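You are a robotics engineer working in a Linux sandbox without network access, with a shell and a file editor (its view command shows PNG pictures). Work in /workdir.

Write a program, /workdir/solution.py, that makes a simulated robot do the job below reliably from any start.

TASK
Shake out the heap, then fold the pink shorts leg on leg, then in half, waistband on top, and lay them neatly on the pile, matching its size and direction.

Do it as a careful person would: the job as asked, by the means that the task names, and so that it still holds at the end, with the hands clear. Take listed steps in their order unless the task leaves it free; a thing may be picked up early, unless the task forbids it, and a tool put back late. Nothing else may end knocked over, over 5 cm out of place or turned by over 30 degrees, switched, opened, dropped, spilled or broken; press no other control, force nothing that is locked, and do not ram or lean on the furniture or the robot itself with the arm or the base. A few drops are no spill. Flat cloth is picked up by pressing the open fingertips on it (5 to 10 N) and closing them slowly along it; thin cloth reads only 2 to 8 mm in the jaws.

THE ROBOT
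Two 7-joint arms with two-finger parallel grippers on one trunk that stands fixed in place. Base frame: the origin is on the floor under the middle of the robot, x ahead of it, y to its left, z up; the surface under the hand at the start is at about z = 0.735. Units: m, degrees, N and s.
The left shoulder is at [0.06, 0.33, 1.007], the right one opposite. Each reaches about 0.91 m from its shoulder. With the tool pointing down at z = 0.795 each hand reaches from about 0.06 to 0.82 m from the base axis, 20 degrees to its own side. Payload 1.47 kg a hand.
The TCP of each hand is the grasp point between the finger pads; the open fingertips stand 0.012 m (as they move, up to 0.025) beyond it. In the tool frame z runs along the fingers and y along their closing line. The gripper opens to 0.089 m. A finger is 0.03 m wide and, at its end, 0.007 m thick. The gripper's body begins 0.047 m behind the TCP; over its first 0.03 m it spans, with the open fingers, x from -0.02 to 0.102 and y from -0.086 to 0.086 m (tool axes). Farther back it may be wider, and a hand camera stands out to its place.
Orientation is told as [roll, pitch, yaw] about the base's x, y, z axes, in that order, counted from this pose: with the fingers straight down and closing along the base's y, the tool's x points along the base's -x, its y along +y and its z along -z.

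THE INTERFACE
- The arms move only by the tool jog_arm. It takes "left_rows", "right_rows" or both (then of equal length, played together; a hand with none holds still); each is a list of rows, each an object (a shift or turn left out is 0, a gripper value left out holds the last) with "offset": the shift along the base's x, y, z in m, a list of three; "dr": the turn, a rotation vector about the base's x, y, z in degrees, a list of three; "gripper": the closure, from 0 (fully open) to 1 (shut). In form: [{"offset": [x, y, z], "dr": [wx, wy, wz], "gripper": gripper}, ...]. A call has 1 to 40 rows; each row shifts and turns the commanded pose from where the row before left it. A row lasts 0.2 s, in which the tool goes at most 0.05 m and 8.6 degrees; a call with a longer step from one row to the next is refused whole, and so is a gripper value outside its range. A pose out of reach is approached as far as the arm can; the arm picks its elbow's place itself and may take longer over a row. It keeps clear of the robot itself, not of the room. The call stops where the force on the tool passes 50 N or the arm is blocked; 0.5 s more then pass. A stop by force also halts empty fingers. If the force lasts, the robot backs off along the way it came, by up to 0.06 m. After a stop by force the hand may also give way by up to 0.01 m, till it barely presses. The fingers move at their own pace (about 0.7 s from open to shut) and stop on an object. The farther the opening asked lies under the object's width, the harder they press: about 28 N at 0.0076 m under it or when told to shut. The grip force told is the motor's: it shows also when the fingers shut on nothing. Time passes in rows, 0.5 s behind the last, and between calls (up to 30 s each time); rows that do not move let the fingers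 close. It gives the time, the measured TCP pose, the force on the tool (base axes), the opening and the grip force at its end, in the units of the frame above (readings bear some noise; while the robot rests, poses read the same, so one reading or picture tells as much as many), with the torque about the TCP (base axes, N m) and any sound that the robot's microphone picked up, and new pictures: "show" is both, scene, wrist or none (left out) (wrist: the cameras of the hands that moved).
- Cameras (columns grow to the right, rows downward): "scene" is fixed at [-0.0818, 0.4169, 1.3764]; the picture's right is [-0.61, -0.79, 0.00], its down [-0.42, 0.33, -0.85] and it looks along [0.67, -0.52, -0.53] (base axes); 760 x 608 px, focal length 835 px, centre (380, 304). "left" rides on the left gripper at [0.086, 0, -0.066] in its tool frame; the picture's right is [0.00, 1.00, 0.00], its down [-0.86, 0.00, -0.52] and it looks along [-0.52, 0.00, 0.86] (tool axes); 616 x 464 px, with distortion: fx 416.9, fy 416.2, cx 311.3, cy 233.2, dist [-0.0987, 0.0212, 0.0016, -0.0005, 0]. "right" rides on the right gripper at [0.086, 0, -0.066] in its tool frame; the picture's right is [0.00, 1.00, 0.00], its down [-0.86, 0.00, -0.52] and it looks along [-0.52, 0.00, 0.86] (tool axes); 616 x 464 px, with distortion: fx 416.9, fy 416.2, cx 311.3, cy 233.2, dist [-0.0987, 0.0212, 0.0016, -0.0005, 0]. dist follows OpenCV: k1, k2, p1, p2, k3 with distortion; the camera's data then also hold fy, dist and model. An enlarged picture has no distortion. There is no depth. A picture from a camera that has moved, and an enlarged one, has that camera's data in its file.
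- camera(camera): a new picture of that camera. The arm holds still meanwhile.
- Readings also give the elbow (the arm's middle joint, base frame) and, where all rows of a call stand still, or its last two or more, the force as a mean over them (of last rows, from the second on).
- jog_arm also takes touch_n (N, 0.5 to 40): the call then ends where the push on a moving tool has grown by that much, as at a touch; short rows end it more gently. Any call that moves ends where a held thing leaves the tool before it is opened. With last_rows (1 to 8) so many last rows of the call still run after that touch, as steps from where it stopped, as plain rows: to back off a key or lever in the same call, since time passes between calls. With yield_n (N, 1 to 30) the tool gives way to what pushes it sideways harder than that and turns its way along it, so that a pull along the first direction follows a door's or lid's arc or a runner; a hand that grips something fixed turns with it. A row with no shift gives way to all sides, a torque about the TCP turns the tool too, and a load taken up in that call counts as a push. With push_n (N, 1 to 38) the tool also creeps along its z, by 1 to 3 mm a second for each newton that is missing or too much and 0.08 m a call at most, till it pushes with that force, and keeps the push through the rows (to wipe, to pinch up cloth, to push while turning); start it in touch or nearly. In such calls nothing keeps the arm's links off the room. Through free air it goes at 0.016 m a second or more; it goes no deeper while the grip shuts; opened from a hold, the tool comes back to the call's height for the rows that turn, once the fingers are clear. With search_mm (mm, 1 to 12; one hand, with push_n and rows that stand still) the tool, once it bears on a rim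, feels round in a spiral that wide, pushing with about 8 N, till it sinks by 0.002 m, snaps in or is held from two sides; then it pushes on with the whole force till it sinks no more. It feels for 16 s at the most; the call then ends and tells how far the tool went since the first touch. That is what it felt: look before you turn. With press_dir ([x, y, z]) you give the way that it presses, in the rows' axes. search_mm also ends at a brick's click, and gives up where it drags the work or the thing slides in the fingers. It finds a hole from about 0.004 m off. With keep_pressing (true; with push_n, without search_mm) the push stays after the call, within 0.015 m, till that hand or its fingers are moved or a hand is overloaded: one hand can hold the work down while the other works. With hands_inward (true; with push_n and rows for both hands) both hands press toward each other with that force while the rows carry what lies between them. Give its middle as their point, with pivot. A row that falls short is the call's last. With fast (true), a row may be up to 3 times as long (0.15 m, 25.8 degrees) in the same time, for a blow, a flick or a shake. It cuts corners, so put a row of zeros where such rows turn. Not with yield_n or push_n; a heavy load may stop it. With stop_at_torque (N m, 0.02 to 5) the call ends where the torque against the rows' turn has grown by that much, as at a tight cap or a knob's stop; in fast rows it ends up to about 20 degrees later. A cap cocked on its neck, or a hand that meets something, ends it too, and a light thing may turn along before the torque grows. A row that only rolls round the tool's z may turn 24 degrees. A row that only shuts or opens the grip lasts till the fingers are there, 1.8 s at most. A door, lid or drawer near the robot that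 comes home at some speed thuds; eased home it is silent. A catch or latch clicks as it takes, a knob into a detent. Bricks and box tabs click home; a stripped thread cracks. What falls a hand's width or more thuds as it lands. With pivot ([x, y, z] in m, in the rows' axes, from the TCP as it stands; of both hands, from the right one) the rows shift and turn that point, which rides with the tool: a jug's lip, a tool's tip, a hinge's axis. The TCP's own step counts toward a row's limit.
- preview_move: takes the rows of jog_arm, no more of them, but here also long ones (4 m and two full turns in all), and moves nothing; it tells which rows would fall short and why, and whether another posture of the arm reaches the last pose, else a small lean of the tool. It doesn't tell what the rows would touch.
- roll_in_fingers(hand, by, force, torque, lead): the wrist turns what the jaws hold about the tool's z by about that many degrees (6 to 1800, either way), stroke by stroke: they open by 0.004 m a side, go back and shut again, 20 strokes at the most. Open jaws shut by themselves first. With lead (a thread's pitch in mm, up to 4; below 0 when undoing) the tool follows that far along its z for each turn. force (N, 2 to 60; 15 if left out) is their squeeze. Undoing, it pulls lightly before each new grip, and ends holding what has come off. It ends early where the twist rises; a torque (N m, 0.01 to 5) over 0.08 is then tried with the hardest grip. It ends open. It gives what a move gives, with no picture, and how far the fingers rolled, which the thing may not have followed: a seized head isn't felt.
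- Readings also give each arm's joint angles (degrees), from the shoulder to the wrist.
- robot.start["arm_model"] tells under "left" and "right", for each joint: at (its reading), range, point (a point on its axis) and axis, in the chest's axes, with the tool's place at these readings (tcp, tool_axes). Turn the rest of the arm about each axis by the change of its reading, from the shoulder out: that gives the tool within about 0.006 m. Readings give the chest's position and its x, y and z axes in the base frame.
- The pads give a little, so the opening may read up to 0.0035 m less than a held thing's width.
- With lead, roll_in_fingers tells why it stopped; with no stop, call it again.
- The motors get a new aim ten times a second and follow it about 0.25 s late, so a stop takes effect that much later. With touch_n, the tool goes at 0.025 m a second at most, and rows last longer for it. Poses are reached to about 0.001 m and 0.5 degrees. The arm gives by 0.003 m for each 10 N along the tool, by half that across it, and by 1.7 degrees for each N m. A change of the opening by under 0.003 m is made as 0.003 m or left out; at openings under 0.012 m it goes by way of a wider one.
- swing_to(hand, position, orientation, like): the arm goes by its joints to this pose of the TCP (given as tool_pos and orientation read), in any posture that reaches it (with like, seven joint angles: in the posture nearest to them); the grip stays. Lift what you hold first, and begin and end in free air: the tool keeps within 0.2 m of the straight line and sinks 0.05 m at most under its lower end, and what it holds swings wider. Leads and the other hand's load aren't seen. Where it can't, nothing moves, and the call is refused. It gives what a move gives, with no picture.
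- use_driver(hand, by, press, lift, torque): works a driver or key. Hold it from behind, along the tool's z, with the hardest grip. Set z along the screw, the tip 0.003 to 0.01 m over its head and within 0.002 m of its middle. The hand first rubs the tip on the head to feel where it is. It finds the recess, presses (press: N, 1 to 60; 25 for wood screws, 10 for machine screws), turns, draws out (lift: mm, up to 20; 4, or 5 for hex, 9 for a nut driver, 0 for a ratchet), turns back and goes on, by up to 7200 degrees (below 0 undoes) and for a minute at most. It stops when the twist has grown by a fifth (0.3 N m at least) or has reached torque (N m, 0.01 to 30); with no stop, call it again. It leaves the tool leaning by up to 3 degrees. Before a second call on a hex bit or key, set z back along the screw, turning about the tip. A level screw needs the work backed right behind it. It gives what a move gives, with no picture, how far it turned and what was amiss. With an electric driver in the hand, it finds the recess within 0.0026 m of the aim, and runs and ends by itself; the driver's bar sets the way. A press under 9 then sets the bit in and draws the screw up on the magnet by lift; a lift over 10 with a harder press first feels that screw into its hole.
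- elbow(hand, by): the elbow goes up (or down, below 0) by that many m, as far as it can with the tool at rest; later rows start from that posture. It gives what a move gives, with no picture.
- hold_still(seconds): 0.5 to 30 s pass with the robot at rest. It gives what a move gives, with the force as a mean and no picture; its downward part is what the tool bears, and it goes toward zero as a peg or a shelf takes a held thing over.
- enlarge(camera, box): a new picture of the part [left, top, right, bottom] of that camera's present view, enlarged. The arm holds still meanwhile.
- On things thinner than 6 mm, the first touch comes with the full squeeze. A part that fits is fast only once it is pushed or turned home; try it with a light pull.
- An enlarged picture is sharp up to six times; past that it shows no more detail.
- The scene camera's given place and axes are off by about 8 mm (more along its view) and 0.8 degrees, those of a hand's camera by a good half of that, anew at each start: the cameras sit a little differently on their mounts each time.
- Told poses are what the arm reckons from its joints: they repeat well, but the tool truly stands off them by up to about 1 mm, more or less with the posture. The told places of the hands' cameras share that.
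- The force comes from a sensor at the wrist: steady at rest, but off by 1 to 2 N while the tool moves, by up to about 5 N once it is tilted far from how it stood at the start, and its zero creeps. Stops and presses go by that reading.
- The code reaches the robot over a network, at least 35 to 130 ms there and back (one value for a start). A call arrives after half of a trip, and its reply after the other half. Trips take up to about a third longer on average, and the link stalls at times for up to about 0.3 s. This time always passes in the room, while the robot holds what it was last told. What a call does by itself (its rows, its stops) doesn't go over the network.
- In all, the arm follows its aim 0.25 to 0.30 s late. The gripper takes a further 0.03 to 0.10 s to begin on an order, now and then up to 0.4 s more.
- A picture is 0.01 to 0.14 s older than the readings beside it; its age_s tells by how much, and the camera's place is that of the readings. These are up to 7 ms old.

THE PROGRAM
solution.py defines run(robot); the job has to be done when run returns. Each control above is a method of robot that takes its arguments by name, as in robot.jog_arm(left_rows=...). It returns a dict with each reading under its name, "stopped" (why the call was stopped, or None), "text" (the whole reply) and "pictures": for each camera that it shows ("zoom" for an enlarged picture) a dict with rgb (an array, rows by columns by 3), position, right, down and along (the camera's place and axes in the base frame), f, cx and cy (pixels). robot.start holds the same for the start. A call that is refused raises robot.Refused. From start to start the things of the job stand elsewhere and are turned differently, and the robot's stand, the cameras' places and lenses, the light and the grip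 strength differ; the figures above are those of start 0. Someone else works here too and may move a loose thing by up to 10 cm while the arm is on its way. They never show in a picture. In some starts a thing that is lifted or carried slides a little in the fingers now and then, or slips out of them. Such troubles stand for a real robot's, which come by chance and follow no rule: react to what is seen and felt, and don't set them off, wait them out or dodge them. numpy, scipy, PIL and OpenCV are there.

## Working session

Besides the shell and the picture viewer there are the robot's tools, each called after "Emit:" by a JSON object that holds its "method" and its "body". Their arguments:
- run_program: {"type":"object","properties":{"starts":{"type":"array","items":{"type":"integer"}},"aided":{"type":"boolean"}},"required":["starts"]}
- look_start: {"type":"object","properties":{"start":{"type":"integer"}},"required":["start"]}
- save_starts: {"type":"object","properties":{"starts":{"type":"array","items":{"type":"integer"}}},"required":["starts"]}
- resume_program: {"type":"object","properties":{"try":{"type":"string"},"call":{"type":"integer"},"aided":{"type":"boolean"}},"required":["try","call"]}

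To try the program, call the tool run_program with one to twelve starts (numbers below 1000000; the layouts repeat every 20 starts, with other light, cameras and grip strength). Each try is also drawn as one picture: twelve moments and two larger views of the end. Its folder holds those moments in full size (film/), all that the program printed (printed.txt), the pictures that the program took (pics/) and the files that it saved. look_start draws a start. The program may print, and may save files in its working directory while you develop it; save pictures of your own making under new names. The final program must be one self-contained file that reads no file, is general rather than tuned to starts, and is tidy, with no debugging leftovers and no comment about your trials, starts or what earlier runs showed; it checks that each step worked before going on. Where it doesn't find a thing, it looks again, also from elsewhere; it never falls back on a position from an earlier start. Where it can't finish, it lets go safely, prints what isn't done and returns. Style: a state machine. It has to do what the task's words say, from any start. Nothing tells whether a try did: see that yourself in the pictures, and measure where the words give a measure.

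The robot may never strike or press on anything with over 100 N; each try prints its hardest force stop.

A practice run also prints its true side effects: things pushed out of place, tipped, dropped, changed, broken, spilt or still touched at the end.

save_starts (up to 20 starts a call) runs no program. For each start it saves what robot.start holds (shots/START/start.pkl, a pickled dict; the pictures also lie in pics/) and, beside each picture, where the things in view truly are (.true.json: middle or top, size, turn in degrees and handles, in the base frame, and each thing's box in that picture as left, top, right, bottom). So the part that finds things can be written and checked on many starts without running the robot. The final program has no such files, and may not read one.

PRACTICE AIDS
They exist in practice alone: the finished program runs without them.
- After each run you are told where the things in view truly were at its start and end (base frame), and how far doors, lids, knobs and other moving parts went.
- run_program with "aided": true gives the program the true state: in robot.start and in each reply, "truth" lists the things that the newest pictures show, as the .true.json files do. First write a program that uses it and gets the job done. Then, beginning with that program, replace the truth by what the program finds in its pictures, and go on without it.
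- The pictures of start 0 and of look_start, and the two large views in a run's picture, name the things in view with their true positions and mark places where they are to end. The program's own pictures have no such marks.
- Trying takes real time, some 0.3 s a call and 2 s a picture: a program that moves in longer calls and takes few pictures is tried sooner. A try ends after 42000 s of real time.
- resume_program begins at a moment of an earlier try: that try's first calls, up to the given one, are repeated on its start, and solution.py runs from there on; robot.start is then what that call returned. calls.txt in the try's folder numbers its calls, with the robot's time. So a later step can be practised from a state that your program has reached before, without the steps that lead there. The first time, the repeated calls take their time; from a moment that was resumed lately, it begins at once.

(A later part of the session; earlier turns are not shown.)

```bash
cd /workdir; cat dev/arms.py
```

```text
"""Shake out the heaped pink shorts, fold them leg on leg and in half, and lay them on the pile.

The job is a state machine (class Job):

  find_pile, look       see the pile and the shorts with the hand cameras
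  shake_heap            hang the heap from one hand, shake it and trail it across the table
  take_tip, take_tail   take the corners that trail last, shake the shorts and lay them out wide
  take_hems             the same by both hems, if the waistband doesn't lie bare yet
  take_waist            shake them by both ends of the waistband and lay them flat
  spread_legs           smooth the legs to the pile's width
  hand_over, fold_legs  lay the left leg on the right one
  check_strip           see that leg lies on leg
  fold_in_half          lift them at the fold and lay them on the pile, waistband on top
  check_result          measure them against the pile

A step that fails raises Setback: the hands let go, and `look` chooses the way on.
"""
import cv2
import numpy as np
from scipy.sparse.csgraph import connected_components
from scipy.spatial.transform import Rotation

LEFT, RIGHT = "left", "right"
BOTH = (LEFT, RIGHT)
SIDE = {LEFT: 1, RIGHT: -1}
TABLE = 0.735
SHOULDER = {LEFT: np.array([0.06, 0.33, 1.007]), RIGHT: np.array([0.06, -0.33, 1.007])}
REST_YAW = {LEFT: 180.0, RIGHT: -180.0}
PARK = {LEFT: np.array([0.42, 0.52, 1.05, 180, 0, 0]), RIGHT: np.array([0.42, -0.14, 1.05, -180, 0, 0])}
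PARK_JOINTS = {LEFT: [16, -18, -37, 117, -11, 77, -17], RIGHT: [25, -14, 2, 118, 0, 76, 27]}
TWIST_RANGE = {LEFT: (-65, 45), RIGHT: (-8, 18)}
FULL_OPENING = 0.089
TOOL_DOWN = np.diag([-1.0, 1.0, -1.0])
CAMERA_PLACE = np.array([0.086, 0.0, -0.066])
CAMERA_AXES = np.array([[0, -0.8563, -0.5165], [1, 0, 0], [0, -0.5165, 0.8563]])
WRIST_SPAN = (0.21, 0.625)


def vec(*values):
    return np.array(values, float)


def unit(v):
    return np.asarray(v, float) / (np.linalg.norm(v) + 1e-12)


def dist(a, b):
    return float(np.linalg.norm(np.subtract(a, b)))


def left_of(v):
    return vec(-v[1], v[0])


def heading(v):
    return float(np.degrees(np.arctan2(v[1], v[0])))


def bearing(angle):
    return vec(np.cos(np.radians(angle)), np.sin(np.radians(angle)))


def frame_of(up):
    return np.column_stack([up, left_of(up)])


def within(values, low, high):
    return bool(np.all((np.array(low) < values) & (values < np.array(high))))


def wrap(angle, period=360.0):
    return (angle + period / 2) % period - period / 2


# A pose is [x, y, z, yaw, tilt toward +x, tilt toward +y], in metres and degrees.

def tilt_rotation(tilt):
    return Rotation.from_rotvec([tilt[1], -tilt[0], 0], degrees=True)


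def axes_of(pose):
    turn = tilt_rotation(pose[4:]) * Rotation.from_euler("z", pose[3], degrees=True)
    return turn.as_matrix() @ TOOL_DOWN


def pose_of(place, axes, near_yaw):
    tilt = np.degrees(np.arccos(np.clip(-axes[2, 2], -1, 1))) * unit(axes[:2, 2])
    level = tilt_rotation(tilt).as_matrix().T @ axes @ TOOL_DOWN
    return vec(*place, near_yaw + wrap(heading(level[:, 0]) - near_yaw), *tilt)


def shifted(pose, x=0.0, y=0.0, z=0.0):
    return pose + vec(x, y, z, 0, 0, 0)


def overreach(hand, pose):
    """By how much a pose puts the wrist joint too far from the shoulder, or too near it."""
    along = tilt_rotation(pose[4:]).apply([0, 0, -1.0])
    arm = pose[:3] - 0.247 * along - SHOULDER[hand]
    span = np.hypot(arm @ along, dist(arm, (arm @ along) * along) - 0.076)
    return max(span - WRIST_SPAN[1], WRIST_SPAN[0] - span, 0.0)


def reach(hand, x, y, z, yaw=None, tilt=(0.0, 0.0), lean=None):
    """The pose at a place, leaning as little as will keep the wrist within its span."""
    lean = unit(vec(x, y) - SHOULDER[hand][:2]) if lean is None else lean
    yaw = REST_YAW[hand] if yaw is None else yaw
    best, least = None, np.inf
    for angle in sorted(range(-75, 76, 2), key=abs):
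        pose = vec(x, y, z, yaw, *(tilt + lean * (angle - np.sign(angle))))
        excess = overreach(hand, pose)
        if not excess:
            return pose
        if excess < least:
            best, least = pose, excess
    return best


def camera_pose(hand, place, along=(0, 0, -1.0)):
    """The pose that puts a hand's camera at a place, with +x up in its picture."""
    along = unit(along)
    down = unit(vec(-1, 0, 0) + along * along[0])
    axes = np.column_stack([np.cross(down, along), down, along]) @ CAMERA_AXES.T
    return pose_of(place - axes @ CAMERA_PLACE, axes, REST_YAW[hand])


def finger_length(opening):
    """How far the fingertips stand beyond the TCP."""
    swing = (opening - 0.018) / 0.11
    return 0.055 * np.sqrt(1 - swing ** 2) - 0.030


def tips_at(pose, opening, height):
    """The pose raised or lowered so that its lowest fingertip corner is at a height."""
    up = axes_of(pose)[2]
    drop = 0.015 * abs(up[0]) + (opening / 2 + 0.007) * abs(up[1]) - finger_length(opening) * up[2]
    return vec(pose[0], pose[1], height + drop, *pose[3:])


def closure(opening):
    return float(1 - opening / FULL_OPENING)


class Setback(Exception):
    """A step didn't work, and the state of the cloth has to be found anew."""


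class Arms:
    """Pose bookkeeping and the moves that everything else is made of."""

    def __init__(self, robot):
        self.robot = robot
        self.readings = dict(robot.start)
        self.yaw = {LEFT: self.readings["left_joint angles"][6] + 160,
                    RIGHT: -self.readings["right_joint angles"][6] - 160}

    def pose(self, hand):
        turn = Rotation.from_euler("xyz", self.readings[hand + "_orientation"], degrees=True)
        return pose_of(self.readings[hand + "_tool_pos"], turn.as_matrix() @ TOOL_DOWN, self.yaw[hand])

    def opening(self, hand):
        return self.readings[hand + "_grip_width"]

    def holds(self, hand):
        return 0.0008 < self.opening(hand) < 0.025

    def jog(self, rows, **options):
        reply = self.robot.jog_arm(**{hand + "_rows": rows[hand] for hand in rows}, **options)
        self.readings.update(reply)
        for hand in rows:
            self.yaw[hand] = self.pose(hand)[3]
        stop = reply.get("stopped") or ""
        if stop and "as much as was asked" not in stop:
            raise Setback(stop)
        if "out of reach" in reply["text"]:
            raise Setback("a pose was out of reach")
        return reply

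    def play(self, tracks, opening=None, **options):
        """Go through lists of poses, one pose a row."""
        rows = {hand: [] for hand in tracks}
        for hand, track in tracks.items():
            for here, there in zip([self.pose(hand)] + list(track), track):
                turn = Rotation.from_matrix(axes_of(there) @ axes_of(here).T).as_rotvec(degrees=True)
                row = {"offset": (there - here)[:3].round(5).tolist(), "dr": turn.round(3).tolist()}
                if opening is not None:
                    row["gripper"] = closure(opening)
                if dist(there[:3], here[:3]) > 0.0499 or np.linalg.norm(turn) > 8.55:
                    options["fast"] = True
                rows[hand].append(row)
        count = len(next(iter(rows.values())))
        for first in range(0, count, 40):
            part = {hand: rows[hand][first:first + 40] for hand in rows}
            if "fall short" in self.robot.preview_move(**{hand + "_rows": part[hand] for hand in part})["text"]:
                raise Setback("a pose would be out of reach")
            reply = self.jog(part, **options)
            for hand, track in tracks.items():
                self.yaw[hand] = track[min(first + 40, count) - 1][3]
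            if reply.get("stopped"):
                break
        return reply

    def move(self, ways, step=0.048, **options):
        """Go through waypoints in step with each other; step is the length of a row on each leg."""
        ways = {hand: [self.pose(hand)] + list(way) for hand, way in ways.items()}
        tracks = {hand: [] for hand in ways}
        legs = len(next(iter(ways.values()))) - 1
        for leg, length in enumerate(np.broadcast_to(step, legs)):
            turn = 8.2 if length < 0.05 else min(22.0, 220 * length)
            changes = {hand: way[leg + 1] - way[leg] for hand, way in ways.items()}
            count = int(np.ceil(max(max(np.linalg.norm(c[:3]) / length, np.linalg.norm(c[3:]) / turn, 0.1)
                                    for c in changes.values())))
            for hand, change in changes.items():
                tracks[hand] += [ways[hand][leg] + change * (k + 1) / count for k in range(count)]
        return self.play(tracks, **options)

    def set_opening(self, hands, opening):
        return self.jog({hand: [{"gripper": closure(opening)}] for hand in hands})

    def tuck_elbow(self):
        """Keep the right elbow away from the wall."""
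        if self.readings["right_elbow"][1] < -0.42:
            self.readings.update(self.robot.elbow(hand=RIGHT, by=0.1))

    def untwist(self):
        """Bring an arm whose elbow has crept round back to its usual posture, clear of the wall."""
        for hand in BOTH:
            if not within(self.readings[hand + "_joint angles"][2], *TWIST_RANGE[hand]):
                self.move({hand: [PARK[hand]]}, 0.1)
                try:
                    self.readings.update(self.robot.swing_to(hand=hand, position=PARK[hand][:3].tolist(),
                                                             orientation=[0, 0, 180], like=PARK_JOINTS[hand]))
                except self.robot.Refused as refusal:
                    print(f"The {hand} arm keeps its posture: {refusal}")

    def zoom(self, hand, box):
        return self.robot.enlarge(camera=hand, box=[int(v) for v in box])["pictures"]["zoom"]


def to_pixels(picture, points, height):
    """Where points of a level plane show in a picture."""
    points = np.reshape(points, (-1, 2))
    axes = np.column_stack([picture["right"], picture["down"], picture["along"]])
    seen = (np.c_[points, np.full(len(points), height)] - picture["position"]) @ axes
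    x, y = np.clip(seen[:, :2] / np.maximum(seen[:, 2:], 1e-3), -1.5, 1.5).T
    k1, k2, p1, p2, _ = picture.get("dist", [0] * 5)
    r = x * x + y * y
    bend = 1 + k1 * r + k2 * r * r
    bent = np.c_[x * bend + 2 * p1 * x * y + p2 * (r + 2 * x * x), y * bend + 2 * p2 * x * y + p1 * (r + 2 * y * y)]
    return bent * (picture["f"], picture.get("fy", picture["f"])) + (picture["cx"], picture["cy"])


def colour_masks(rgb):
    """Where a picture is pink and where it is blue.

    Hues count against the table, the yellowest thing in view, except where glare bleaches it."""
    red, green, blue = cv2.split(np.log(cv2.GaussianBlur(rgb, (0, 0), 0.8).astype(np.float32) + 4))
    redness, blueness, light = red - green, blue - green, np.maximum(red, blue)
    lit, glare = light > np.percentile(light, 90) - 1.45, light > np.log(254)
    table = lit & (blueness <= np.percentile(blueness[lit], 30))
    redder, bluer = redness - np.median(redness[table]), blueness - np.median(blueness[table])
    pink = np.where(glare, np.minimum(redness, blueness) > 0.025, (bluer + 0.6 * redder > 0.22) & (redder > -0.01))
    blue = np.where(glare, redness < -0.06, (redder < -0.15) & (bluer > 0.2))
    return {"pink": (pink & lit).astype(np.uint8), "blue": (blue & lit).astype(np.uint8)}


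def largest_patch(mask):
    count, labels, stats, _ = cv2.connectedComponentsWithStats(cv2.morphologyEx(mask, cv2.MORPH_OPEN, np.ones((3, 3))))
    if count < 2:
        return np.zeros_like(mask)
    return (labels == 1 + np.argmax(stats[1:, cv2.CC_STAT_AREA])).astype(np.uint8)
```

```bash
cd /workdir; cat dev/sight.py
```

```text
CELL = 0.001
MAP_CORNER = vec(0.86, 0.92)
MAP_SIZE = (700, 1460)
BAND_WIDTH = 0.039
CLOTH = TABLE + 0.007
PILE_TOP = TABLE + 0.032
TABLE_EDGE = 0.19


def to_cells(points):
    return ((MAP_CORNER - points) / CELL)[..., ::-1]


def to_places(cells):
    return MAP_CORNER - np.asarray(cells, float)[..., ::-1] * CELL


class Plan:
    """The table seen from straight above, put together from a picture and its enlargements."""

    def __init__(self, pictures, height, colour="pink"):
        self.rgb = np.zeros(MAP_SIZE + (3,), np.uint8)
        self.shade = np.zeros(MAP_SIZE, np.float32)
        rows, columns = np.mgrid[1.5:MAP_SIZE[0]:4, 1.5:MAP_SIZE[1]:4]
        places = to_places(np.dstack([columns, rows]))
        for picture in pictures:
            pixels = to_pixels(picture, places, height).reshape(places.shape).astype(np.float32)
            pixels = cv2.resize(pixels, MAP_SIZE[::-1])
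            seen = cv2.inRange(pixels, (2, 2), tuple(float(v - 3) for v in picture["rgb"].shape[1::-1])) > 0
            rgb = cv2.remap(picture["rgb"], pixels, None, cv2.INTER_CUBIC)[seen].astype(np.float32)
            if picture is not pictures[0] and seen.any():
                rgb *= self.rgb[seen].mean(0) / rgb.mean(0)
            self.rgb[seen] = np.clip(rgb, 0, 255)
            self.shade[seen] = np.log(rgb.sum(1) + 10)
        self.colours = colour_masks(self.rgb)
        patch = largest_patch(cv2.morphologyEx(self.colours[colour], cv2.MORPH_CLOSE, np.ones((5, 5))))
        outlines = cv2.findContours(patch, cv2.RETR_EXTERNAL, cv2.CHAIN_APPROX_NONE)[0]
        if not outlines or len(outlines[0]) < 200:
            raise Setback(f"no {colour} cloth is in view")
        self.mask = cv2.drawContours(patch, outlines, 0, 1, cv2.FILLED)
        self.outline = to_places(outlines[0][:, 0])
        self.points = to_places(np.argwhere(self.mask[::3, ::3])[:, ::-1] * 3)
        self.area = float(self.mask.sum()) * CELL ** 2

    def covers(self, places):
        columns, rows = np.moveaxis(np.round(to_cells(places)).astype(int), -1, 0)
        return self.mask[np.clip(rows, 0, MAP_SIZE[0] - 1), np.clip(columns, 0, MAP_SIZE[1] - 1)] > 0

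    def farthest(self, way):
        return self.outline[np.argmax(self.outline @ way)]

    def nearest(self, place):
        return self.outline[np.argmin(np.linalg.norm(self.outline - place, axis=1))]

    def inward(self, place, radius=0.06):
        """The direction from a place on the outline into the cloth."""
        return unit(self.points[np.linalg.norm(self.points - place, axis=1) < radius].mean(0) - place)

    def sharpest_tip(self, away_from):
        """The most pointed corner of the outline, preferably not near some places."""
        tips = cv2.convexHull(self.outline.astype(np.float32))[:, 0].astype(float)
        cost = [np.sum(np.linalg.norm(self.points - tip, axis=1) < 0.08)
                + 400 * np.any(np.linalg.norm(away_from - tip, axis=1) < 0.09) for tip in tips]
        return tips[np.argmin(cost)]

    def creases(self):
        """The area of sharp shading away from the outline."""
        slope = np.hypot(*np.gradient(cv2.GaussianBlur(self.shade, (0, 0), 2.5)))
        return float(np.sum(slope[cv2.erode(self.mask, np.ones((41, 41))) > 0] > 0.03)) * CELL ** 2

    def longest_flap(self):
        """How far anything narrow sticks out of the cloth's body."""
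        body = cv2.morphologyEx(self.mask, cv2.MORPH_OPEN, cv2.getStructuringElement(cv2.MORPH_ELLIPSE, (51, 51)))
        return float(cv2.distanceTransform(1 - body, cv2.DIST_L2, 3)[self.mask > 0].max()) * CELL

    def edge_from(self, place, way, limit=0.4):
        """Where a walk from a place leaves the cloth, or None."""
        walk = place + np.outer(np.arange(0, limit, CELL), way)
        outside = ~self.covers(walk)
        return walk[np.argmax(outside)] if outside.any() else None

    def band_marks(self):
        """Points of the waistband's seam, and for each the direction toward the band's free edge.

        The seam is a dark line between two rows of stitches. A third row, 24 mm to one side,
        tells it from the other seams."""
        middle, radius = cv2.minEnclosingCircle(to_cells(self.outline).astype(np.float32))
        size = int(2 * radius) + 70
        places, ways = [], []
        for angle in range(0, 180, 6):
            turn = cv2.getRotationMatrix2D(middle, angle, 1.0)
            turn[:, 2] += size / 2 - vec(*middle)
            back = cv2.invertAffineTransform(turn)
            line = cv2.sepFilter2D(cv2.warpAffine(self.shade, turn, (size, size)), -1,
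                                   cv2.getGaussianKernel(21, 4.5), vec(1, 1, 0, -4, 0, 1, 1) / 4)
            rows, columns = np.nonzero(line[30:-30] > 0.03)
            found = to_places(np.c_[columns, rows + 30] @ back[:, :2].T + back[:, 2])
            profiles = line[rows[:, None] + np.arange(61), columns[:, None]]
            for sign in (1, -1):
                across, way = profiles[:, ::sign], -sign * back[::-1, 1]
                third = across[:, 52:57].max(1)
                good = ((across[:, 30] >= across[:, 24:37].max(1))
                        & (np.minimum(across[:, 24:26].max(1), across[:, 35:37].max(1)) > 0.012)
                        & (third > 0.016) & (third < 0.08) & (abs(across[:, 42:49]).max(1) < 0.6 * third)
                        & self.covers(found - way * 0.008) & self.covers(found + way * 0.028))
                places += list(found[good])
                ways += [way] * int(good.sum())
        return np.reshape(places, (-1, 2)), np.reshape(ways, (-1, 2))

    def band(self):
        """The longest run of the waistband's seam and the runs in line with it, in order from right to left."""
        places, ways = self.band_marks()
        if len(places) < 30:
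            return places[:0], ways[:0]
        places, ways = places[::2], ways[::2]
        steps = places[:, None] - places
        lengths = np.linalg.norm(steps, axis=2)
        aside = abs(np.sum(steps * (ways[:, None] + ways), axis=2)) / 2
        linked = (lengths < 0.09) & (aside < 0.003 + 0.15 * lengths) & (ways @ ways.T > 0.9 - 3 * lengths)
        backed = (linked & (lengths < 0.015)).sum(1) >= 8
        labels = connected_components(linked & backed & backed[:, None])[1]
        sizes = np.bincount(labels)
        longest = labels == np.argmax(sizes)
        way = unit(ways[longest].mean(0))
        in_line = np.all(abs((places - places[longest].mean(0)) @ frame_of(way)) < (0.11, 0.32), axis=1)
        run = np.flatnonzero(longest | (in_line & (ways @ way > 0.5) & (sizes[labels] >= 10)))
        run = run[np.argsort(places[run] @ left_of(way))]
        near = (linked & (lengths < 0.025))[np.ix_(run, run)]
        return places[run], np.array([unit(way) for way in near @ ways[run]])

    def band_grips(self, places, ways):
        """The two outermost places where the waistband's edge lies bare, each with the way inward."""
        grips = []
        for sign in (1, -1):
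            for place, way in list(zip(places, ways))[::-sign][::3]:
                along = left_of(way) * sign
                side = self.edge_from(place + way * 0.02, along, 0.065)
                place = place - along * 0.015 if side is None else side - way * 0.02 - along * 0.018
                edge = self.edge_from(place + way * 0.02, way, 0.05)
                if edge is not None:
                    depth = np.clip((edge - place) @ way, BAND_WIDTH - 0.012, BAND_WIDTH + 0.008)
                    grips.append((place + way * depth, -way))
                    break
        return grips


class Flat:
    """Landmarks of shorts that lie spread out with the waistband away from the robot."""

    def __init__(self, plan):
        self.waist = {hand: plan.farthest(bearing(30 * side)) for hand, side in SIDE.items()}
        self.hem = {hand: plan.farthest(bearing(130 * side)) for hand, side in SIDE.items()}
        self.top = (self.waist[LEFT] + self.waist[RIGHT]) / 2
        first, last = (np.argmin(np.linalg.norm(plan.outline - self.hem[hand], axis=1)) for hand in BOTH)
        inseam = np.roll(plan.outline, -first, 0)[:(last - first) % len(plan.outline) + 1]
        self.up = left_of(unit(self.waist[RIGHT] - self.waist[LEFT]))
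        fork = int(np.argmax(inseam @ self.up))
        self.crotch = inseam[inseam @ self.up >= inseam[fork] @ self.up - 0.012].mean(0)
        self.inner_hem = {hand: leg[np.argmax(leg @ bearing(-130 * SIDE[hand]))]
                          for hand, leg in ((LEFT, inseam[:fork + 1]), (RIGHT, inseam[fork:]))}
        self.area = plan.area

    def is_spread(self):
        """Whether the outline is that of shorts with nothing folded over or tucked under."""
        return (within(dist(*self.waist.values()), 0.33, 0.40) and within(self.area, 0.213, 0.25)
                and within((self.top - self.crotch) @ frame_of(self.up), (0.265, -0.03), (0.315, 0.03))
                and all(within(dist(self.waist[hand], self.hem[hand]), 0.45, 0.51)
                        and within(dist(self.hem[hand], self.inner_hem[hand]), 0.22, 0.28)
                        and within(dist(self.crotch, self.inner_hem[hand]), 0.165, 0.21) for hand in BOTH))


class Pile:
    """The pile's rectangle; `up` points from its fold to its waistband."""

    def __init__(self, picture):
        outline = Plan([picture], PILE_TOP, "blue").outline
        middle, _, angle = cv2.minAreaRect(outline.astype(np.float32))
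        self.middle = vec(*middle)
        axes = [bearing(angle + 90 * k) for k in range(4)]
        self.up = min(axes, key=lambda up: np.max((outline - self.middle) @ (up - left_of(up))))
        for _ in range(2):
            frame = frame_of(self.up)
            along, across = ((outline - self.middle) @ frame).T
            fold = (along < along.min() + 0.02) & (abs(across - 0.015) < 0.1)
            side = (across > across.max() - 0.02) & (abs(along) < 0.1)
            self.size = vec(np.ptp(along), np.ptp(across))
            if min(fold.sum(), side.sum()) < 100 or not within(self.size, (0.25, 0.28), (0.3, 0.335)):
                raise Setback("the pile doesn't show whole")
            slope = np.polyfit(along[side], across[side], 1)[0] - np.polyfit(across[fold], along[fold], 1)[0]
            self.middle = self.middle + frame @ vec(along.max() + along.min(), across.max() + across.min()) / 2
            self.up = unit(frame @ vec(1, slope / 2))
        self.left_edge = outline[:, 1].max()
        if abs(heading(self.up)) > 45:
            raise Setback("the pile's waistband isn't on its far side")

    def local(self, places):
        return (places - self.middle) @ frame_of(self.up)

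    def is_under(self, place, margin):
        return bool(np.all(abs(self.local(place)) < self.size / 2 + margin))

    def faults(self, plan):
        """What is wrong with the folded shorts on the pile."""
        spots, (seam, ways) = self.local(plan.outline), plan.band()
        low, high = spots.min(0), spots.max(0)
        bare = to_places(np.argwhere(plan.colours["blue"])[:, ::-1])
        checks = {
            "their edges aren't over the pile's": within(np.array([high, -low]) - self.size / 2, -0.018, 0.018),
            "the pile shows beside them": np.sum(bare[:, 0] > TABLE_EDGE + 0.01) * CELL ** 2 < 0.012,
            "their size isn't the pile's": within(high - low - self.size, -0.014, 0.025),
            "they aren't square": plan.area > 0.79 * np.prod(self.size),
            "something sticks out": plan.longest_flap() < 0.025,
            "they aren't smooth": plan.creases() < 0.006,
            "the waistband doesn't show on top": (len(seam) > 20 and unit(ways.mean(0)) @ self.up > 0.97
                                                  and np.median(self.local(seam)[:, 0]) > high[0] - 0.075),
        }
        return [fault for fault, fine in checks.items() if not fine]


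class Strip:
    """Shorts folded leg on leg: `corner` is where the middle fold meets the waistband's edge."""

    def __init__(self, plan, up):
        self.plan, self.up = plan, up
        for _ in range(2):
            frame = frame_of(self.up)
            along, across = (plan.outline @ frame).T
            depth = np.percentile(along, 94) - along
            fold = (depth > 0.03) & (depth < 0.25) & (across > across.max() - 0.07)
            if fold.sum() < 100:
                raise Setback("the middle fold doesn't show")
            self.corner = frame @ vec(np.percentile(along, 94), np.median(across[fold]))
            self.up = unit(frame @ vec(1, np.polyfit(along[fold], across[fold], 1)[0]))
        self.spots = (self.corner - plan.outline) @ frame_of(self.up)
        self.length, self.width = self.spots.max(0)
        self.skew = wrap(heading(self.up) - heading(up))

    def place(self, depth, offset):
        return self.corner - self.up * depth - left_of(self.up) * offset

    def edges(self, depth):
        """How far the left and the right edge are from the fold's line, at a depth below the waistband's edge."""
        offsets = self.spots[np.argsort(abs(self.spots[:, 0] - depth))[:16], 1]
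        return offsets.min(), offsets.max()

    def is_folded(self):
        return (abs(self.skew) < 8 and within(vec(self.length, self.width), (0.45, 0.29), (0.495, 0.345))
                and within(self.plan.area, 0.105, 0.13) and self.plan.creases() < 0.006)

    def is_even(self):
        """Whether the fold runs through the crotch, so that the halves are equally wide."""
        return self.edges(0.02)[1] < 0.212 and self.edges(0.36)[0] > 0.008 and self.width < 0.335
```

```bash
cd /workdir; cat dev/job.py; cat dev/trials.py dev/spy.py
```

```text
TABLE_VIEW = camera_pose(LEFT, [0.355, 0.33, 1.485])
TAIL_VIEW = camera_pose(RIGHT, [0.36, 0.06, 1.25], [0, 0.15, -1])
PILE_VIEW = camera_pose(RIGHT, [0.38, -0.10, 1.46])
SPARE_VIEWS = [(RIGHT, PILE_VIEW), (RIGHT, camera_pose(RIGHT, [0.37, -0.17, 1.44], [0.08, 0, -1])),
               (LEFT, camera_pose(LEFT, [0.355, 0.45, 1.45], [0.1, 0.2, -1]))]

# Pinches to try in turn: the opening, and how far outside the place the outer pad starts.
EDGE_BITES = [(0.042, 0.008), (0.057, -0.01), (0.07, 0.012)]
HEAP_BITES = [(0.06, 0.0), (0.075, -0.018), (0.085, 0.004)]
PLEAT_BITES = [(0.06, 0.03), (0.075, 0.0375), (0.086, 0.043)]

# The hands' way (x, z) from where the hanging cloth first meets the table.
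WIDE_LAY = [(0.17, 1.16), (0.20, 1.10), (0.33, 1.04), (0.50, 0.93)]
WAIST_LAY = [(0.18, 1.25), (0.30, 1.15), (0.48, 0.98)]

TIME_LIMIT = 900
REDO_LIMIT = 520
SETBACK_LIMIT = 12
UNDONE = ["they aren't folded and laid on the pile"]


class Job:
    """The state machine. Each state is a method that returns the next one, or None at the end."""

    def __init__(self, robot):
        self.arms = Arms(robot)
        self.pile = self.plan = self.flat = self.strip = None
        self.tip = self.grips = self.up = self.gap = None
        self.shakes = self.rounds = self.waist_tries = self.hem_tries = 0
        self.faults = UNDONE

    def run(self):
        state, setbacks = self.unwind, 0
        while state and self.arms.readings["t"] < TIME_LIMIT and setbacks < SETBACK_LIMIT:
            print(state.__name__)
            try:
                state = state()
            except (Setback, self.arms.robot.Refused) as trouble:
                print(f"Setback in {state.__name__}: {trouble}")
                setbacks += 1
                self.let_go()
                state = self.look if self.pile else self.find_pile
        if state:
            self.let_go()
        print("Not done with the shorts: " + "; ".join(self.faults) if self.faults else "The shorts are on the pile.")

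    def may_redo(self):
        return self.arms.readings["t"] < REDO_LIMIT

    # Seeing

    def view(self, hand, pose):
        """A picture from a pose, with the other hand out of the way unless it holds the cloth."""
        ways = {other: [PARK[other]] for other in BOTH if not self.arms.holds(other)}
        ways[hand] = [pose]
        return self.arms.move(ways, 0.12, opening=FULL_OPENING, show="wrist")["pictures"][hand]

    def chart(self, hand, picture, height=CLOTH, detail=0.0007):
        """A plan of the pink cloth in a picture, sharpened by enlargements to `detail` metres a pixel."""
        pictures, pink = [picture], largest_patch(colour_masks(picture["rgb"])["pink"])
        if pink.any():
            size = vec(*pink.shape[::-1])
            tile = size * detail * picture["f"] / (picture["position"][2] - height)
            box = cv2.boundingRect(pink)
            first, last = vec(*box[:2]) - 12, vec(*box[:2]) + box[2:] + 12 - tile
            counts = 1 + np.ceil(np.maximum(last - first, 0) / (tile - 16)).astype(int)
            for column in np.linspace(first[0], last[0], counts[0]):
                for row in np.linspace(first[1], last[1], counts[1]):
                    corner = np.clip([column, row], 0, size - tile)
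                    pictures.append(self.arms.zoom(hand, [*corner, *(corner + tile)]))
        return Plan(pictures, height)

    def search(self, views, read):
        """What `read` makes of the first view that shows the thing."""
        for hand, pose in views[:-1]:
            try:
                return read(hand, self.view(hand, pose))
            except Setback as trouble:
                print(f"Looking again: {trouble}")
        return read(views[-1][0], self.view(*views[-1]))

    def glance(self, hand, pose):
        return Plan([self.view(hand, pose)], CLOTH)

    # Handling

    def pinch_pose(self, hand, grip, opening, gap, swivel):
        """The pose for a pinch at an edge, turned by up to `swivel` where that spares a lean."""
        edge, inward, near = grip
        options = []
        for turn in np.linspace(-swivel, swivel, 7):
            way = bearing(heading(inward) + turn)
            middle = edge + way * (opening / 2 - gap)
            yaw = near + wrap(heading(way) - 90 - near, 180)
            pose = reach(hand, *(middle + way * 0.012), TABLE + 0.03, yaw, lean=left_of(way))
            lean = np.linalg.norm(pose[4:])
            pose[:2] = middle - axes_of(pose)[:2, 2] * 0.025 + unit(pose[4:]) * min(lean / 8, 1) * 0.012
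            options.append((lean + 0.3 * abs(turn) + 3000 * overreach(hand, pose), pose, way))
        return min(options, key=lambda option: option[0])[1:]

    def pinch(self, grips, bites, swivel=0, thickness=0.0):
        """Press the open fingertips on the cloth and close them along it, till they hold `thickness`.

        A grip is (place, way into the cloth, yaw to stay near). At an edge the inner pad stays
        where it is, and the outer one sweeps the cloth against it."""
        arms = self.arms
        for opening, gap in bites:
            ways, rows = {}, {}
            on_pile = [hand for hand, grip in grips.items() if self.pile.is_under(grip[0] + grip[1] * 0.02, 0.025)]
            for hand, grip in grips.items():
                pose, way = self.pinch_pose(hand, grip, opening, gap, swivel)
                low = tips_at(pose, opening, PILE_TOP + 0.016 if hand in on_pile else TABLE + 0.011)
                above, here = reach(hand, *low[:2], 0.86, low[3], low[4:]), arms.pose(hand)
                clear = reach(hand, min(low[0], 0.46), (here[1] + low[1]) / 2, 1.04, (here[3] + low[3]) / 2)
                ways[hand] = [clear if here[2] > 1.1 else vec(*here[:2], max(here[2], 0.8), *here[3:]), above, low]
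                sweep = [*(way * (opening / 2 - 0.003) / 6 * (bites is EDGE_BITES)), 0.0]
                rows[hand] = [{}] * (14 if on_pile else 5)
                rows[hand] += [{"gripper": closure(opening * k / 6), "offset": sweep} for k in range(5, -1, -1)] + [{}]
            arms.move(ways, [0.12, 0.1, 0.04], opening=opening)
            arms.jog(rows, push_n=7, press_dir=[0, 0, -1])
            grips = {hand: grip for hand, grip in grips.items()
                     if not arms.holds(hand) or arms.opening(hand) < thickness}
            if not grips:
                return
            arms.set_opening(grips, opening)
        raise Setback("the fingers caught too little cloth")

    def pinch_pair(self, left, right, near):
        """Pinch two edges so that neither wrist has far to turn when the hands come side by side."""
        turn = wrap(90 - heading(left[0] - right[0]))
        self.pinch({LEFT: (*left, near[0] - turn / 2), RIGHT: (*right, near[1] - turn / 2)}, EDGE_BITES, swivel=45)

    def check_hold(self, hands=BOTH):
        if not all(self.arms.holds(hand) for hand in hands):
            raise Setback("the cloth slipped out of the fingers")

    def release(self, outward, height=TABLE + 0.011, stroke=0.04):
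        """Open, and leave by skimming outward, which lays over what stood up in the jaws."""
        arms, ways = self.arms, {}
        arms.set_opening(outward, 0.04)
        for hand, way in outward.items():
            here = arms.pose(hand)
            end = tips_at(reach(hand, *(here[:2] + way * stroke), *here[2:4], here[4:]), 0.04, height)
            ways[hand] = [end, reach(hand, *end[:2], height + 0.13, end[3], end[4:])]
        arms.move(ways, [0.015, 0.045])

    def carry(self, way, step, **options):
        """Move both hands through pairs of poses."""
        self.arms.move({hand: [pair[hand] for pair in way] for hand in BOTH}, step, **options)
        self.check_hold()

    def turn_over(self, ends, height, lead=None):
        """Carry corners in low arcs to places just above the cloth; each end is (place, turn)."""
        tracks = {}
        for hand, (place, turn) in ends.items():
            here = self.arms.pose(hand)
            end = tips_at(reach(hand, *place, TABLE + 0.035, here[3] + turn, lean=vec(1, 0)), 0.004, TABLE + 0.013)
            tracks[hand] = []
            for phase in np.linspace(0, 1, 16)[1:-1]:
                share = ((1 - np.cos(np.pi * phase)) / 2) ** (0.65 if hand == lead else 1)
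                pose = shifted(here + (end - here) * share, z=height * np.sin(np.pi * phase))
                tracks[hand].append(reach(hand, *pose[:4], pose[4:]))
            tracks[hand] += [shifted(end, z=0.006), end]
        self.arms.play(tracks)
        self.check_hold(ends)

    def shake_and_trail(self, edge, bites):
        """Hang the shorts by an edge from the left hand, shake them and lay them out in a line toward the left."""
        arms, y, inward = self.arms, max(self.pile.left_edge + 0.06, 0.03), self.plan.inward(edge)
        arms.move({RIGHT: [shifted(PARK[RIGHT], y=np.clip(edge[1] - 0.08, -0.2, 0))]}, 0.1)
        self.pinch({LEFT: (edge + inward * 0.025 * self.pile.is_under(edge, 0.03), inward, 180)}, bites, swivel=45)
        here = arms.pose(LEFT)
        arms.move({LEFT: [reach(LEFT, *here[:2], here[2] + 0.06, here[3], here[4:]), reach(LEFT, 0.4, 0.25, 1.15),
                          reach(LEFT, 0.37, y + 0.1, 1.48)]}, [0.04, 0.1, 0.1])
        self.check_hold([LEFT])
        top = reach(LEFT, 0.37, y, 1.485)
        arms.play({LEFT: [shifted(top, z=z) for z in (-0.02, -0.13, -0.01, -0.13, -0.01, -0.13, 0, 0)]})
        way = [reach(LEFT, 0.37, y + s, 1.485 - s * 0.96) for s in (0.15, 0.35, 0.7)]
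        arms.move({LEFT: way + [reach(LEFT, 0.37, y + 0.77, TABLE + 0.05)]}, [0.06, 0.075, 0.075, 0.045])
        self.check_hold([LEFT])

    def shake_and_lay(self, middle, lay):
        """Lift the shorts with both hands, pull them taut, shake them and lay them away from the robot.

        `middle` gives the y of the middle between the hands for a distance between them."""
        arms = self.arms
        start = {hand: arms.pose(hand) for hand in BOTH}
        span = start[LEFT][:2] - start[RIGHT][:2]
        width = np.linalg.norm(span) - 0.015
        yaw = {hand: side * np.clip(side * (start[hand][3] + wrap(90 - heading(span))), 60, 280)
               for hand, side in SIDE.items()}

        def pair(x, z, tilt=0.0):
            return {hand: reach(hand, x, middle(width) + side * width / 2, z, yaw[hand], (tilt, 0))
                    for hand, side in SIDE.items()}

        high, stretch = pair(0.34, 1.27), np.clip(0.74 - width, 0.005, 0.18)
        high[LEFT][4:] = reach(LEFT, *shifted(high[LEFT], y=stretch)[:3])[4:]
        lifted = {hand: reach(hand, *pose[:2], pose[2] + 0.06, pose[3], pose[4:]) for hand, pose in start.items()}
        self.carry([lifted, pair(0.42, 1.03), high], [0.04, 0.09, 0.09])
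        arms.move({LEFT: [shifted(arms.pose(LEFT), y=stretch)]}, 0.005, touch_n=2.5)
        width = arms.pose(LEFT)[1] - arms.pose(RIGHT)[1] - 0.003
        self.carry([pair(0.32, 1.29), pair(0.39, 1.24)] * 3 + [pair(0.32, 1.29)], [0.06] + [0.12] * 6)
        down = {hand: tips_at(pose, 0.004, TABLE + 0.012) for hand, pose in pair(0.68, TABLE + 0.04, 15).items()}
        way = [pair(x, z, max(0.0, 40 * (x - 0.3))) for x, z in lay + [(0.65, TABLE + 0.08)]]
        self.carry(way + [down], [0.06] + [0.046] * len(lay) + [0.03])

    def lay_wide(self):
        """Lay the shorts out between two far corners, which bares the waistband."""
        edge = self.pile.left_edge
        self.shake_and_lay(lambda width: max(0.05, edge + (0.07 if width > 0.55 else 0.13)) + width / 2, WIDE_LAY)
        self.release({LEFT: bearing(70), RIGHT: bearing(-50)})

    def let_go(self):
        """Put down whatever is held, on the free table, and draw both hands back."""
        arms = self.arms

        def withdraw(hand):
            arms.set_opening([hand], 0.06)
            here = arms.pose(hand)
            above = reach(hand, *here[:2], max(here[2], TABLE + 0.15), here[3], here[4:])
            arms.move({hand: [above, PARK[hand]]}, [0.04, 0.1])

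        def put_down(hands):
            poses = {hand: arms.pose(hand) for hand in hands}
            shift = vec(0.45, 0.27) - np.mean([pose[:2] for pose in poses.values()], axis=0)
            arms.move({hand: [reach(hand, *(pose[:2] + shift), z, pose[3]) for z in (max(pose[2], 1.1), TABLE + 0.11)]
                       for hand, pose in poses.items()})

        holding = [hand for hand in BOTH if arms.holds(hand) and arms.pose(hand)[2] > TABLE + 0.16]
        steps = [(withdraw, hand) for hand in BOTH if hand not in holding]
        steps += [(put_down, holding)] * bool(holding) + [(withdraw, hand) for hand in holding]
        for step, hands in steps:
            try:
                step(hands)
            except (Setback, arms.robot.Refused) as trouble:
                print(f"Setback while letting go: {trouble}")

    # States

    def unwind(self):
        """Turn both wrists the way that their joints allow."""
        self.arms.move({hand: [vec(*PARK[hand][:3], 90 * side, 0, 0)] for hand, side in SIDE.items()}, 0.1)
        return self.find_pile

    def find_pile(self):
        self.arms.untwist()
        self.pile = self.search(SPARE_VIEWS[:2], lambda hand, picture: Pile(picture))
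        return self.look

    def look(self):
        """See how the shorts lie, and choose the next step by it."""
        self.plan = plan = self.search([(LEFT, TABLE_VIEW)] + SPARE_VIEWS, self.chart)
        self.arms.move({RIGHT: [PARK[RIGHT]]}, 0.1)
        self.arms.untwist()
        if not self.shakes or plan.area < 0.105:
            return self.shake_heap
        self.flat = flat = Flat(plan)
        if (flat.is_spread() and abs(heading(flat.up)) < 12 and within(flat.top[0], 0.66, 0.77)
                and within(flat.crotch[1], self.pile.left_edge + 0.315, 0.38)):
            return self.spread_legs
        seam, ways = plan.band()
        self.grips = plan.band_grips(seam, ways)
        if len(self.grips) == 2 and dist(self.grips[0][0], self.grips[1][0]) > 0.235 and self.waist_tries < 3:
            return self.take_waist
        if np.ptp(plan.outline[:, 1]) > 0.56 and np.ptp(plan.outline[:, 0]) > 0.3 and self.hem_tries < 2:
            return self.take_hems
        self.tip = plan.sharpest_tip(seam)
        return self.take_tip if self.rounds % 2 else self.shake_heap

    def shake_heap(self):
        """Shake the shorts out by any edge."""
        plan = self.plan
        edge = plan.farthest(bearing((20, 100, 60, 150)[self.shakes % 4]))
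        if edge[0] > 0.72 or edge[1] < self.pile.left_edge + 0.05:
            edge = plan.farthest(bearing(90))
        self.shakes += 1
        self.shake_and_trail(edge, HEAP_BITES)
        self.release({LEFT: vec(0, 1)}, TABLE + 0.025, 0.03)
        self.plan = self.glance(LEFT, TABLE_VIEW)
        self.tip = self.plan.farthest(vec(0, -1))
        return self.take_tip

    def take_tip(self):
        """Hang the shorts by a corner, so that the opposite one trails last."""
        self.rounds += 1
        self.waist_tries = self.hem_tries = 0
        self.shake_and_trail(self.tip, EDGE_BITES)
        return self.take_tail

    def take_tail(self):
        """Take the trailing corner too. A short trail means that the left hand holds no far corner."""
        self.plan = self.glance(RIGHT, TAIL_VIEW)
        self.tip = self.plan.farthest(vec(0, -1))
        if dist(self.tip, self.arms.pose(LEFT)[:2]) < 0.53 and self.rounds % 3:
            self.release({LEFT: vec(0, 1)}, TABLE + 0.025, 0.03)
            self.arms.move({LEFT: [PARK[LEFT]]}, 0.1)
            return self.take_tip
        self.pinch({RIGHT: (self.tip, self.plan.inward(self.tip), -180)}, EDGE_BITES, swivel=45)
        self.lay_wide()
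        return self.look

    def take_hems(self):
        """Lay the shorts out anew by both outer hem corners.

        A notch in the far edge is the crotch, between the hems. A straight far edge is a diagonal,
        and the hem of the leg that hangs from its waist corner is nearest to the robot."""
        self.hem_tries += 1
        plan = self.plan
        left, right = (plan.farthest(bearing(65 * side)) for side in SIDE.values())
        middle, near = (left + right) / 2, plan.farthest(vec(-1, 0))
        if plan.covers(middle) or dist(plan.nearest(middle), middle) < 0.04:
            left, right = (left, near) if near[1] < middle[1] else (near, right)
        self.pinch_pair((left, plan.inward(left)), (right, plan.inward(right)), (180, -180))
        self.lay_wide()
        return self.look

    def take_waist(self):
        """Shake the shorts out by both ends of the waistband and lay them flat."""
        self.waist_tries += 1
        right, left = sorted(self.grips, key=lambda grip: heading(grip[0] + vec(0.3, 0)))
        self.pinch_pair(left, right, (160, -160 if dist(left[0], right[0]) > 0.265 else -200))
        self.shake_and_lay(lambda width: max(0.27, self.pile.left_edge + 0.35), WAIST_LAY)
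        self.release({hand: vec(1, 0) for hand in BOTH}, stroke=0.05)
        return self.look

    def spread_legs(self):
        """Draw the hems apart till the legs lie smooth, each as wide of the middle as the pile is wide."""
        flat, arms = self.flat, self.arms
        self.up = up = unit(flat.up + unit(flat.top - flat.crotch))
        grips, places = {}, {}
        for hand, side in SIDE.items():
            seam = unit(flat.waist[hand] - flat.hem[hand])
            edge = self.plan.nearest(flat.hem[hand] + seam * 0.02 + left_of(seam) * side * 0.02)
            grips[hand] = (edge, -left_of(seam) * side, REST_YAW[hand])
            width = min(self.pile.size[1] + 0.008, dist(flat.hem[hand], flat.inner_hem[hand]) + 0.063)
            aside = width - abs((flat.waist[hand] - flat.top) @ left_of(up))
            drop = np.sqrt((dist(edge, flat.waist[hand]) - 0.005) ** 2 - aside ** 2)
            places[hand] = flat.waist[hand] + left_of(up) * side * aside - up * drop
        self.pinch(grips, EDGE_BITES, swivel=15)
        here = {hand: arms.pose(hand) for hand in BOTH}
        ends = {hand: tips_at(reach(hand, *places[hand], *here[hand][2:4], here[hand][4:]), 0.004, TABLE + 0.011)
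                for hand in BOTH}
        self.carry([{hand: shifted((here[hand] + ends[hand]) / 2, z=0.012) for hand in BOTH}, ends], 0.012)
        self.release({RIGHT: -left_of(up)}, stroke=0.02)
        inseam = (flat.crotch - (places[LEFT] + places[RIGHT]) / 2) @ up
        self.gap = flat.crotch - up * (inseam - 0.04) + left_of(up) * 0.02
        return self.hand_over

    def hand_over(self):
        """Bring the left hem between the legs, where the right hand can reach it."""
        self.arms.move({RIGHT: [vec(0.36, -0.05, 0.9, -180, 0, 0)]}, 0.1)
        self.turn_over({LEFT: (self.gap, 32)}, 0.09)
        self.release({LEFT: -left_of(self.up)}, stroke=0.025)
        return self.fold_legs

    def fold_legs(self):
        """Lay the left leg on the right one, by its waist corner and its hem corner."""
        plan, up, left = self.glance(LEFT, TABLE_VIEW), self.up, left_of(self.up)
        self.arms.untwist()
        flat = Flat(plan)
        seam = unit(flat.waist[LEFT] - self.gap)
        inward, inside = left_of(seam), self.gap + left_of(seam) * 0.015 + seam * 0.005
        side = plan.edge_from(inside, -inward, 0.06) if plan.covers(inside) else None
        hem = None if side is None else plan.edge_from(side + inward * 0.012, -seam, 0.07)
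        if hem is None:
            raise Setback("the hem's corner doesn't lie between the legs")
        self.pinch({LEFT: (flat.waist[LEFT] - up * 0.02 + left * 0.002, -left, 180),
                    RIGHT: (hem + seam * 0.02 - inward * 0.012, inward, -180)}, EDGE_BITES)
        lower_seam = unit(flat.waist[RIGHT] - flat.hem[RIGHT])
        self.turn_over({LEFT: (flat.waist[RIGHT] - up * 0.015 + left * 0.017, 0),
                        RIGHT: (flat.hem[RIGHT] + lower_seam * 0.02 + left_of(lower_seam) * 0.018,
                                wrap(heading(lower_seam) - heading(seam)))}, 0.1, lead=RIGHT)
        self.release({hand: -left for hand in BOTH}, TABLE + 0.017, 0.035)
        return self.check_strip

    def check_strip(self):
        """See that leg lies on leg, and where the pile is now."""
        self.arms.tuck_elbow()
        self.arms.move({LEFT: [reach(LEFT, 0.5, 0.35, 0.98)], RIGHT: [PARK[RIGHT]]}, 0.1)
        self.arms.untwist()
        self.pile, self.plan = self.search(SPARE_VIEWS[:2], lambda hand, picture: (
            Pile(picture), self.chart(hand, picture, CLOTH + 0.003)))
        self.strip = Strip(self.plan, self.up)
        if (self.strip.is_folded() and self.strip.is_even()) or not self.may_redo():
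            return self.fold_in_half
        print("Beginning again: leg doesn't lie neatly on leg")
        return self.shake_heap

    def fold_in_half(self):
        """Lift the shorts where they are to fold, and lay them on the pile with the waistband on top."""
        strip, pile, arms = self.strip, self.pile, self.arms
        depth, yaw = pile.size[0] - 0.011, {LEFT: 266, RIGHT: -90}
        offsets = {LEFT: 0.04, RIGHT: strip.edges(depth)[1] - 0.02}
        self.pinch({hand: (strip.place(depth, offsets[hand]), -strip.up, yaw[hand]) for hand in BOTH},
                   PLEAT_BITES, thickness=0.005)
        offsets[RIGHT] = offsets[LEFT] + dist(*(arms.pose(hand)[:2] for hand in BOTH))

        def pair(place, z, up, tilt=0.0):
            return {hand: reach(hand, *(place - left_of(up) * offsets[hand]), z,
                                min(yaw[hand] + heading(up), yaw[LEFT]), up * tilt) for hand in BOTH}

        start, up = strip.place(depth, 0), bearing(heading(pile.up) - 1)
        end = pile.middle + left_of(up) * (strip.width / 2 - 0.013) - up * (pile.size[0] / 2 - 0.029)
        self.carry([pair(start, 0.9, strip.up), pair(start, 1.07, strip.up, 10)], 0.04)
        arms.tuck_elbow()
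        self.carry([pair((start + end + up * 0.26) / 2, 1.08, up, 25), pair(end + up * 0.26, 1.055, up, 42)], 0.04)
        arms.tuck_elbow()
        self.carry([pair(end + up * 0.19, 0.995, up, 35), pair(end + up * 0.03, 0.84, up, 5)], [0.03, 0.035])
        down = {hand: tips_at(pose, 0.008, PILE_TOP + 0.018) for hand, pose in pair(end, PILE_TOP + 0.04, up).items()}
        self.carry([down], 0.012, touch_n=12)
        self.release({hand: -up for hand in BOTH}, PILE_TOP + 0.02, 0.035)
        return self.check_result

    def check_result(self):
        """Measure the shorts against the pile, and begin again if they aren't neat."""
        self.arms.move({LEFT: [reach(LEFT, 0.42, 0.2, 1.0, 230)], RIGHT: [reach(RIGHT, 0.42, -0.25, 1.0, -130)]}, 0.1)
        self.plan = self.chart(RIGHT, self.view(RIGHT, PILE_VIEW), PILE_TOP + 0.014, 0.0006)
        self.faults = self.pile.faults(self.plan)
        if not self.faults or not self.may_redo():
            return None
        print("Beginning again: " + "; ".join(self.faults))
        self.faults = UNDONE
        return self.shake_heap


def run(robot):
    Job(robot).run()


TIME_LIMIT = 265
TRIAL = {}
TRIALS = {36: dict(redo_strip=1), 37: dict(redo_result=['trial']), 38: dict(redo_result=['trial'])}
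_even, _faults = Strip.is_even, Pile.faults
Strip.is_even = lambda s: _even(s) and not TRIAL.pop('redo_strip', 0)
Pile.faults = lambda s, p: _faults(s, p) + TRIAL.pop('redo_result', [])


import json, os, re, sys, time
SHOW = r'(spread_legs|hand_over|fold_legs|fold_in_half)\.(pinch|release|turn_over)|fold_in_half.carry'


class Spy:
    """Development wrapper: logs calls, saves pictures with truth."""
    def __init__(s, robot):
        s.r = robot; s.start = robot.start; s.Refused = robot.Refused; s.n = 0; s.t0 = time.time(); s.truth = None; s.piles = None
        s.f = open('log.txt', 'a', buffering=1); os.makedirs('my', exist_ok=True); s.D = dict(robot.start)
        s.number = int(os.getcwd().split('start')[-1].split('_')[0]); s.note(robot.start)
    def log(s, *a): s.f.write(' '.join(str(v) for v in a) + '\n')
    def note(s, res):
        for th in res.get('truth') or []:
            if 'pink' in th.get('name', ''):
                s.truth = th; s.log('    truth', th['own_corners'], th['neck'], th['lies_open'], th['top_z'], {k: v for k, v in th.items() if k not in ('name', 'centre', 'corners', 'top_z', 'own_corners', 'lies_open', 'neck', 'box')})
        p = [th for th in res.get('truth') or [] if 'folded' in th.get('name', '')]
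        if p:
            p = max(p, key=lambda t: t['centre'][2])
            if p['centre'][2] > 0.75:
                if s.piles is None or s.piles['centre'] != p['centre']: s.log('    pile', p['centre'], p['yaw'])
                s.piles = p
    def __getattr__(s, name):
        def call(**kw):
            f = sys._getframe(1); names = []
            while f and len(names) < 2:
                n = f.f_code.co_name
                if n not in ('jog', 'play', 'move', 'zoom', 'search', 'glance', 'lay_wide', 'pinch_pair', 'run', '<listcomp>', '<dictcomp>', '<genexpr>', '<lambda>'): names.append(n)
                if n == 'run': break
                f = f.f_back
            tag = '.'.join(names[::-1])
            if name == 'jog_arm' and 'show' not in kw and re.search(SHOW, tag) and not (tag.endswith('pinch') and 'push_n' not in kw) and 'set_opening' not in tag: kw['show'] = 'wrist'
            res = getattr(s.r, name)(**kw); s.n += 1
            if name == 'preview_move': 
                if 'every row' not in res['text']: s.log('#%d PREVIEW %s' % (s.n, tag), res['text'][:300].replace('\n', '|'))
                return res
            s.D.update(res); D = s.D
            s.log('#%d %s %s t=%.1f real=%.0f' % (s.n, tag, '' if name == 'jog_arm' else name, D['t'], time.time() - s.t0), 'STOP ' + str(res['stopped'])[:150] if res.get('stopped') else '')
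            if name not in ('camera', 'enlarge'):
                for h in BOTH:
                    q = pose_of(D[h + '_tool_pos'], Rotation.from_euler('xyz', D[h + '_orientation'], degrees=True).as_matrix() @ TOOL_DOWN, REST_YAW[h])
                    s.log('   ', h[0], D[h + '_tool_pos'], q[3:].round().astype(int).tolist(), 'w', D[h + '_grip_width'], 'F', D[h + '_wrist_force'], 'q', [int(v) for v in D[h + '_joint angles']], 'e', np.round(D[h + '_elbow'], 2).tolist())
                for line in res['text'].split('\n'):
                    if ': [' not in line and not line.startswith(('t:', 'left_', 'right_', 'stop', 'truth', 'pictures')): s.log('    !', line[:250])
            s.note(res)
            for cam, p in (res.get('pictures') or {}).items():
                file = 'my/%03d_%s_%s' % (s.n, tag, cam)
                cv2.imwrite(file + '.png', p['rgb'][:, :, ::-1])
                d = {k: np.array(v).tolist() for k, v in p.items() if k != 'rgb'}; d['truth'] = s.truth; d['pile'] = s.piles
                d['hands'] = {h: D[h + '_tool_pos'] + D[h + '_orientation'] + [D[h + '_grip_width']] for h in BOTH}
                json.dump(d, open(file + '.json', 'w'))
            return res
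        return call


def run(robot):
    import traceback
    spy = Spy(robot)
    TRIAL.update(TRIALS.get(spy.number, {})); spy.log('>> trial', TRIAL)
    job = Job(spy); last = [None]
    def say(*a):
        r = lambda v: np.round(v, 3).tolist()
        try:
            if last[0] == 'find_pile': spy.log('>> pile', r(job.pile.middle), round(heading(job.pile.up), 1), r(job.pile.size))
            if last[0] == 'look' and job.flat and job.flat.area > 0.2:
                f = job.flat; spy.log('>> flat', r([dist(*f.waist.values()), *((f.top - f.crotch) @ frame_of(f.up)), f.area] + [dist(p[h], q[h]) for p, q in ((f.waist, f.hem), (f.hem, f.inner_hem)) for h in BOTH]))
            if last[0] == 'check_strip':
                t = job.strip; spy.log('>> strip', r([t.skew, t.length, t.width, t.plan.area, t.plan.creases(), t.edges(0.02)[1], t.edges(0.36)[0]]))
            if last[0] == 'check_result':
                p = job.pile.local(job.plan.outline); spy.log('>> result', r(p.min(0)), r(p.max(0)), r(np.ptp(p, axis=0) - job.pile.size), r([job.plan.area, job.plan.creases(), job.plan.longest_flap()]))
        except Exception as e: spy.log('>> spy', repr(e))
        last[0] = a[0]; spy.log('>>', *a)
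    Job.run.__globals__['print'] = say
    try:
        job.run()
    except Exception:
        spy.log(traceback.format_exc())
```

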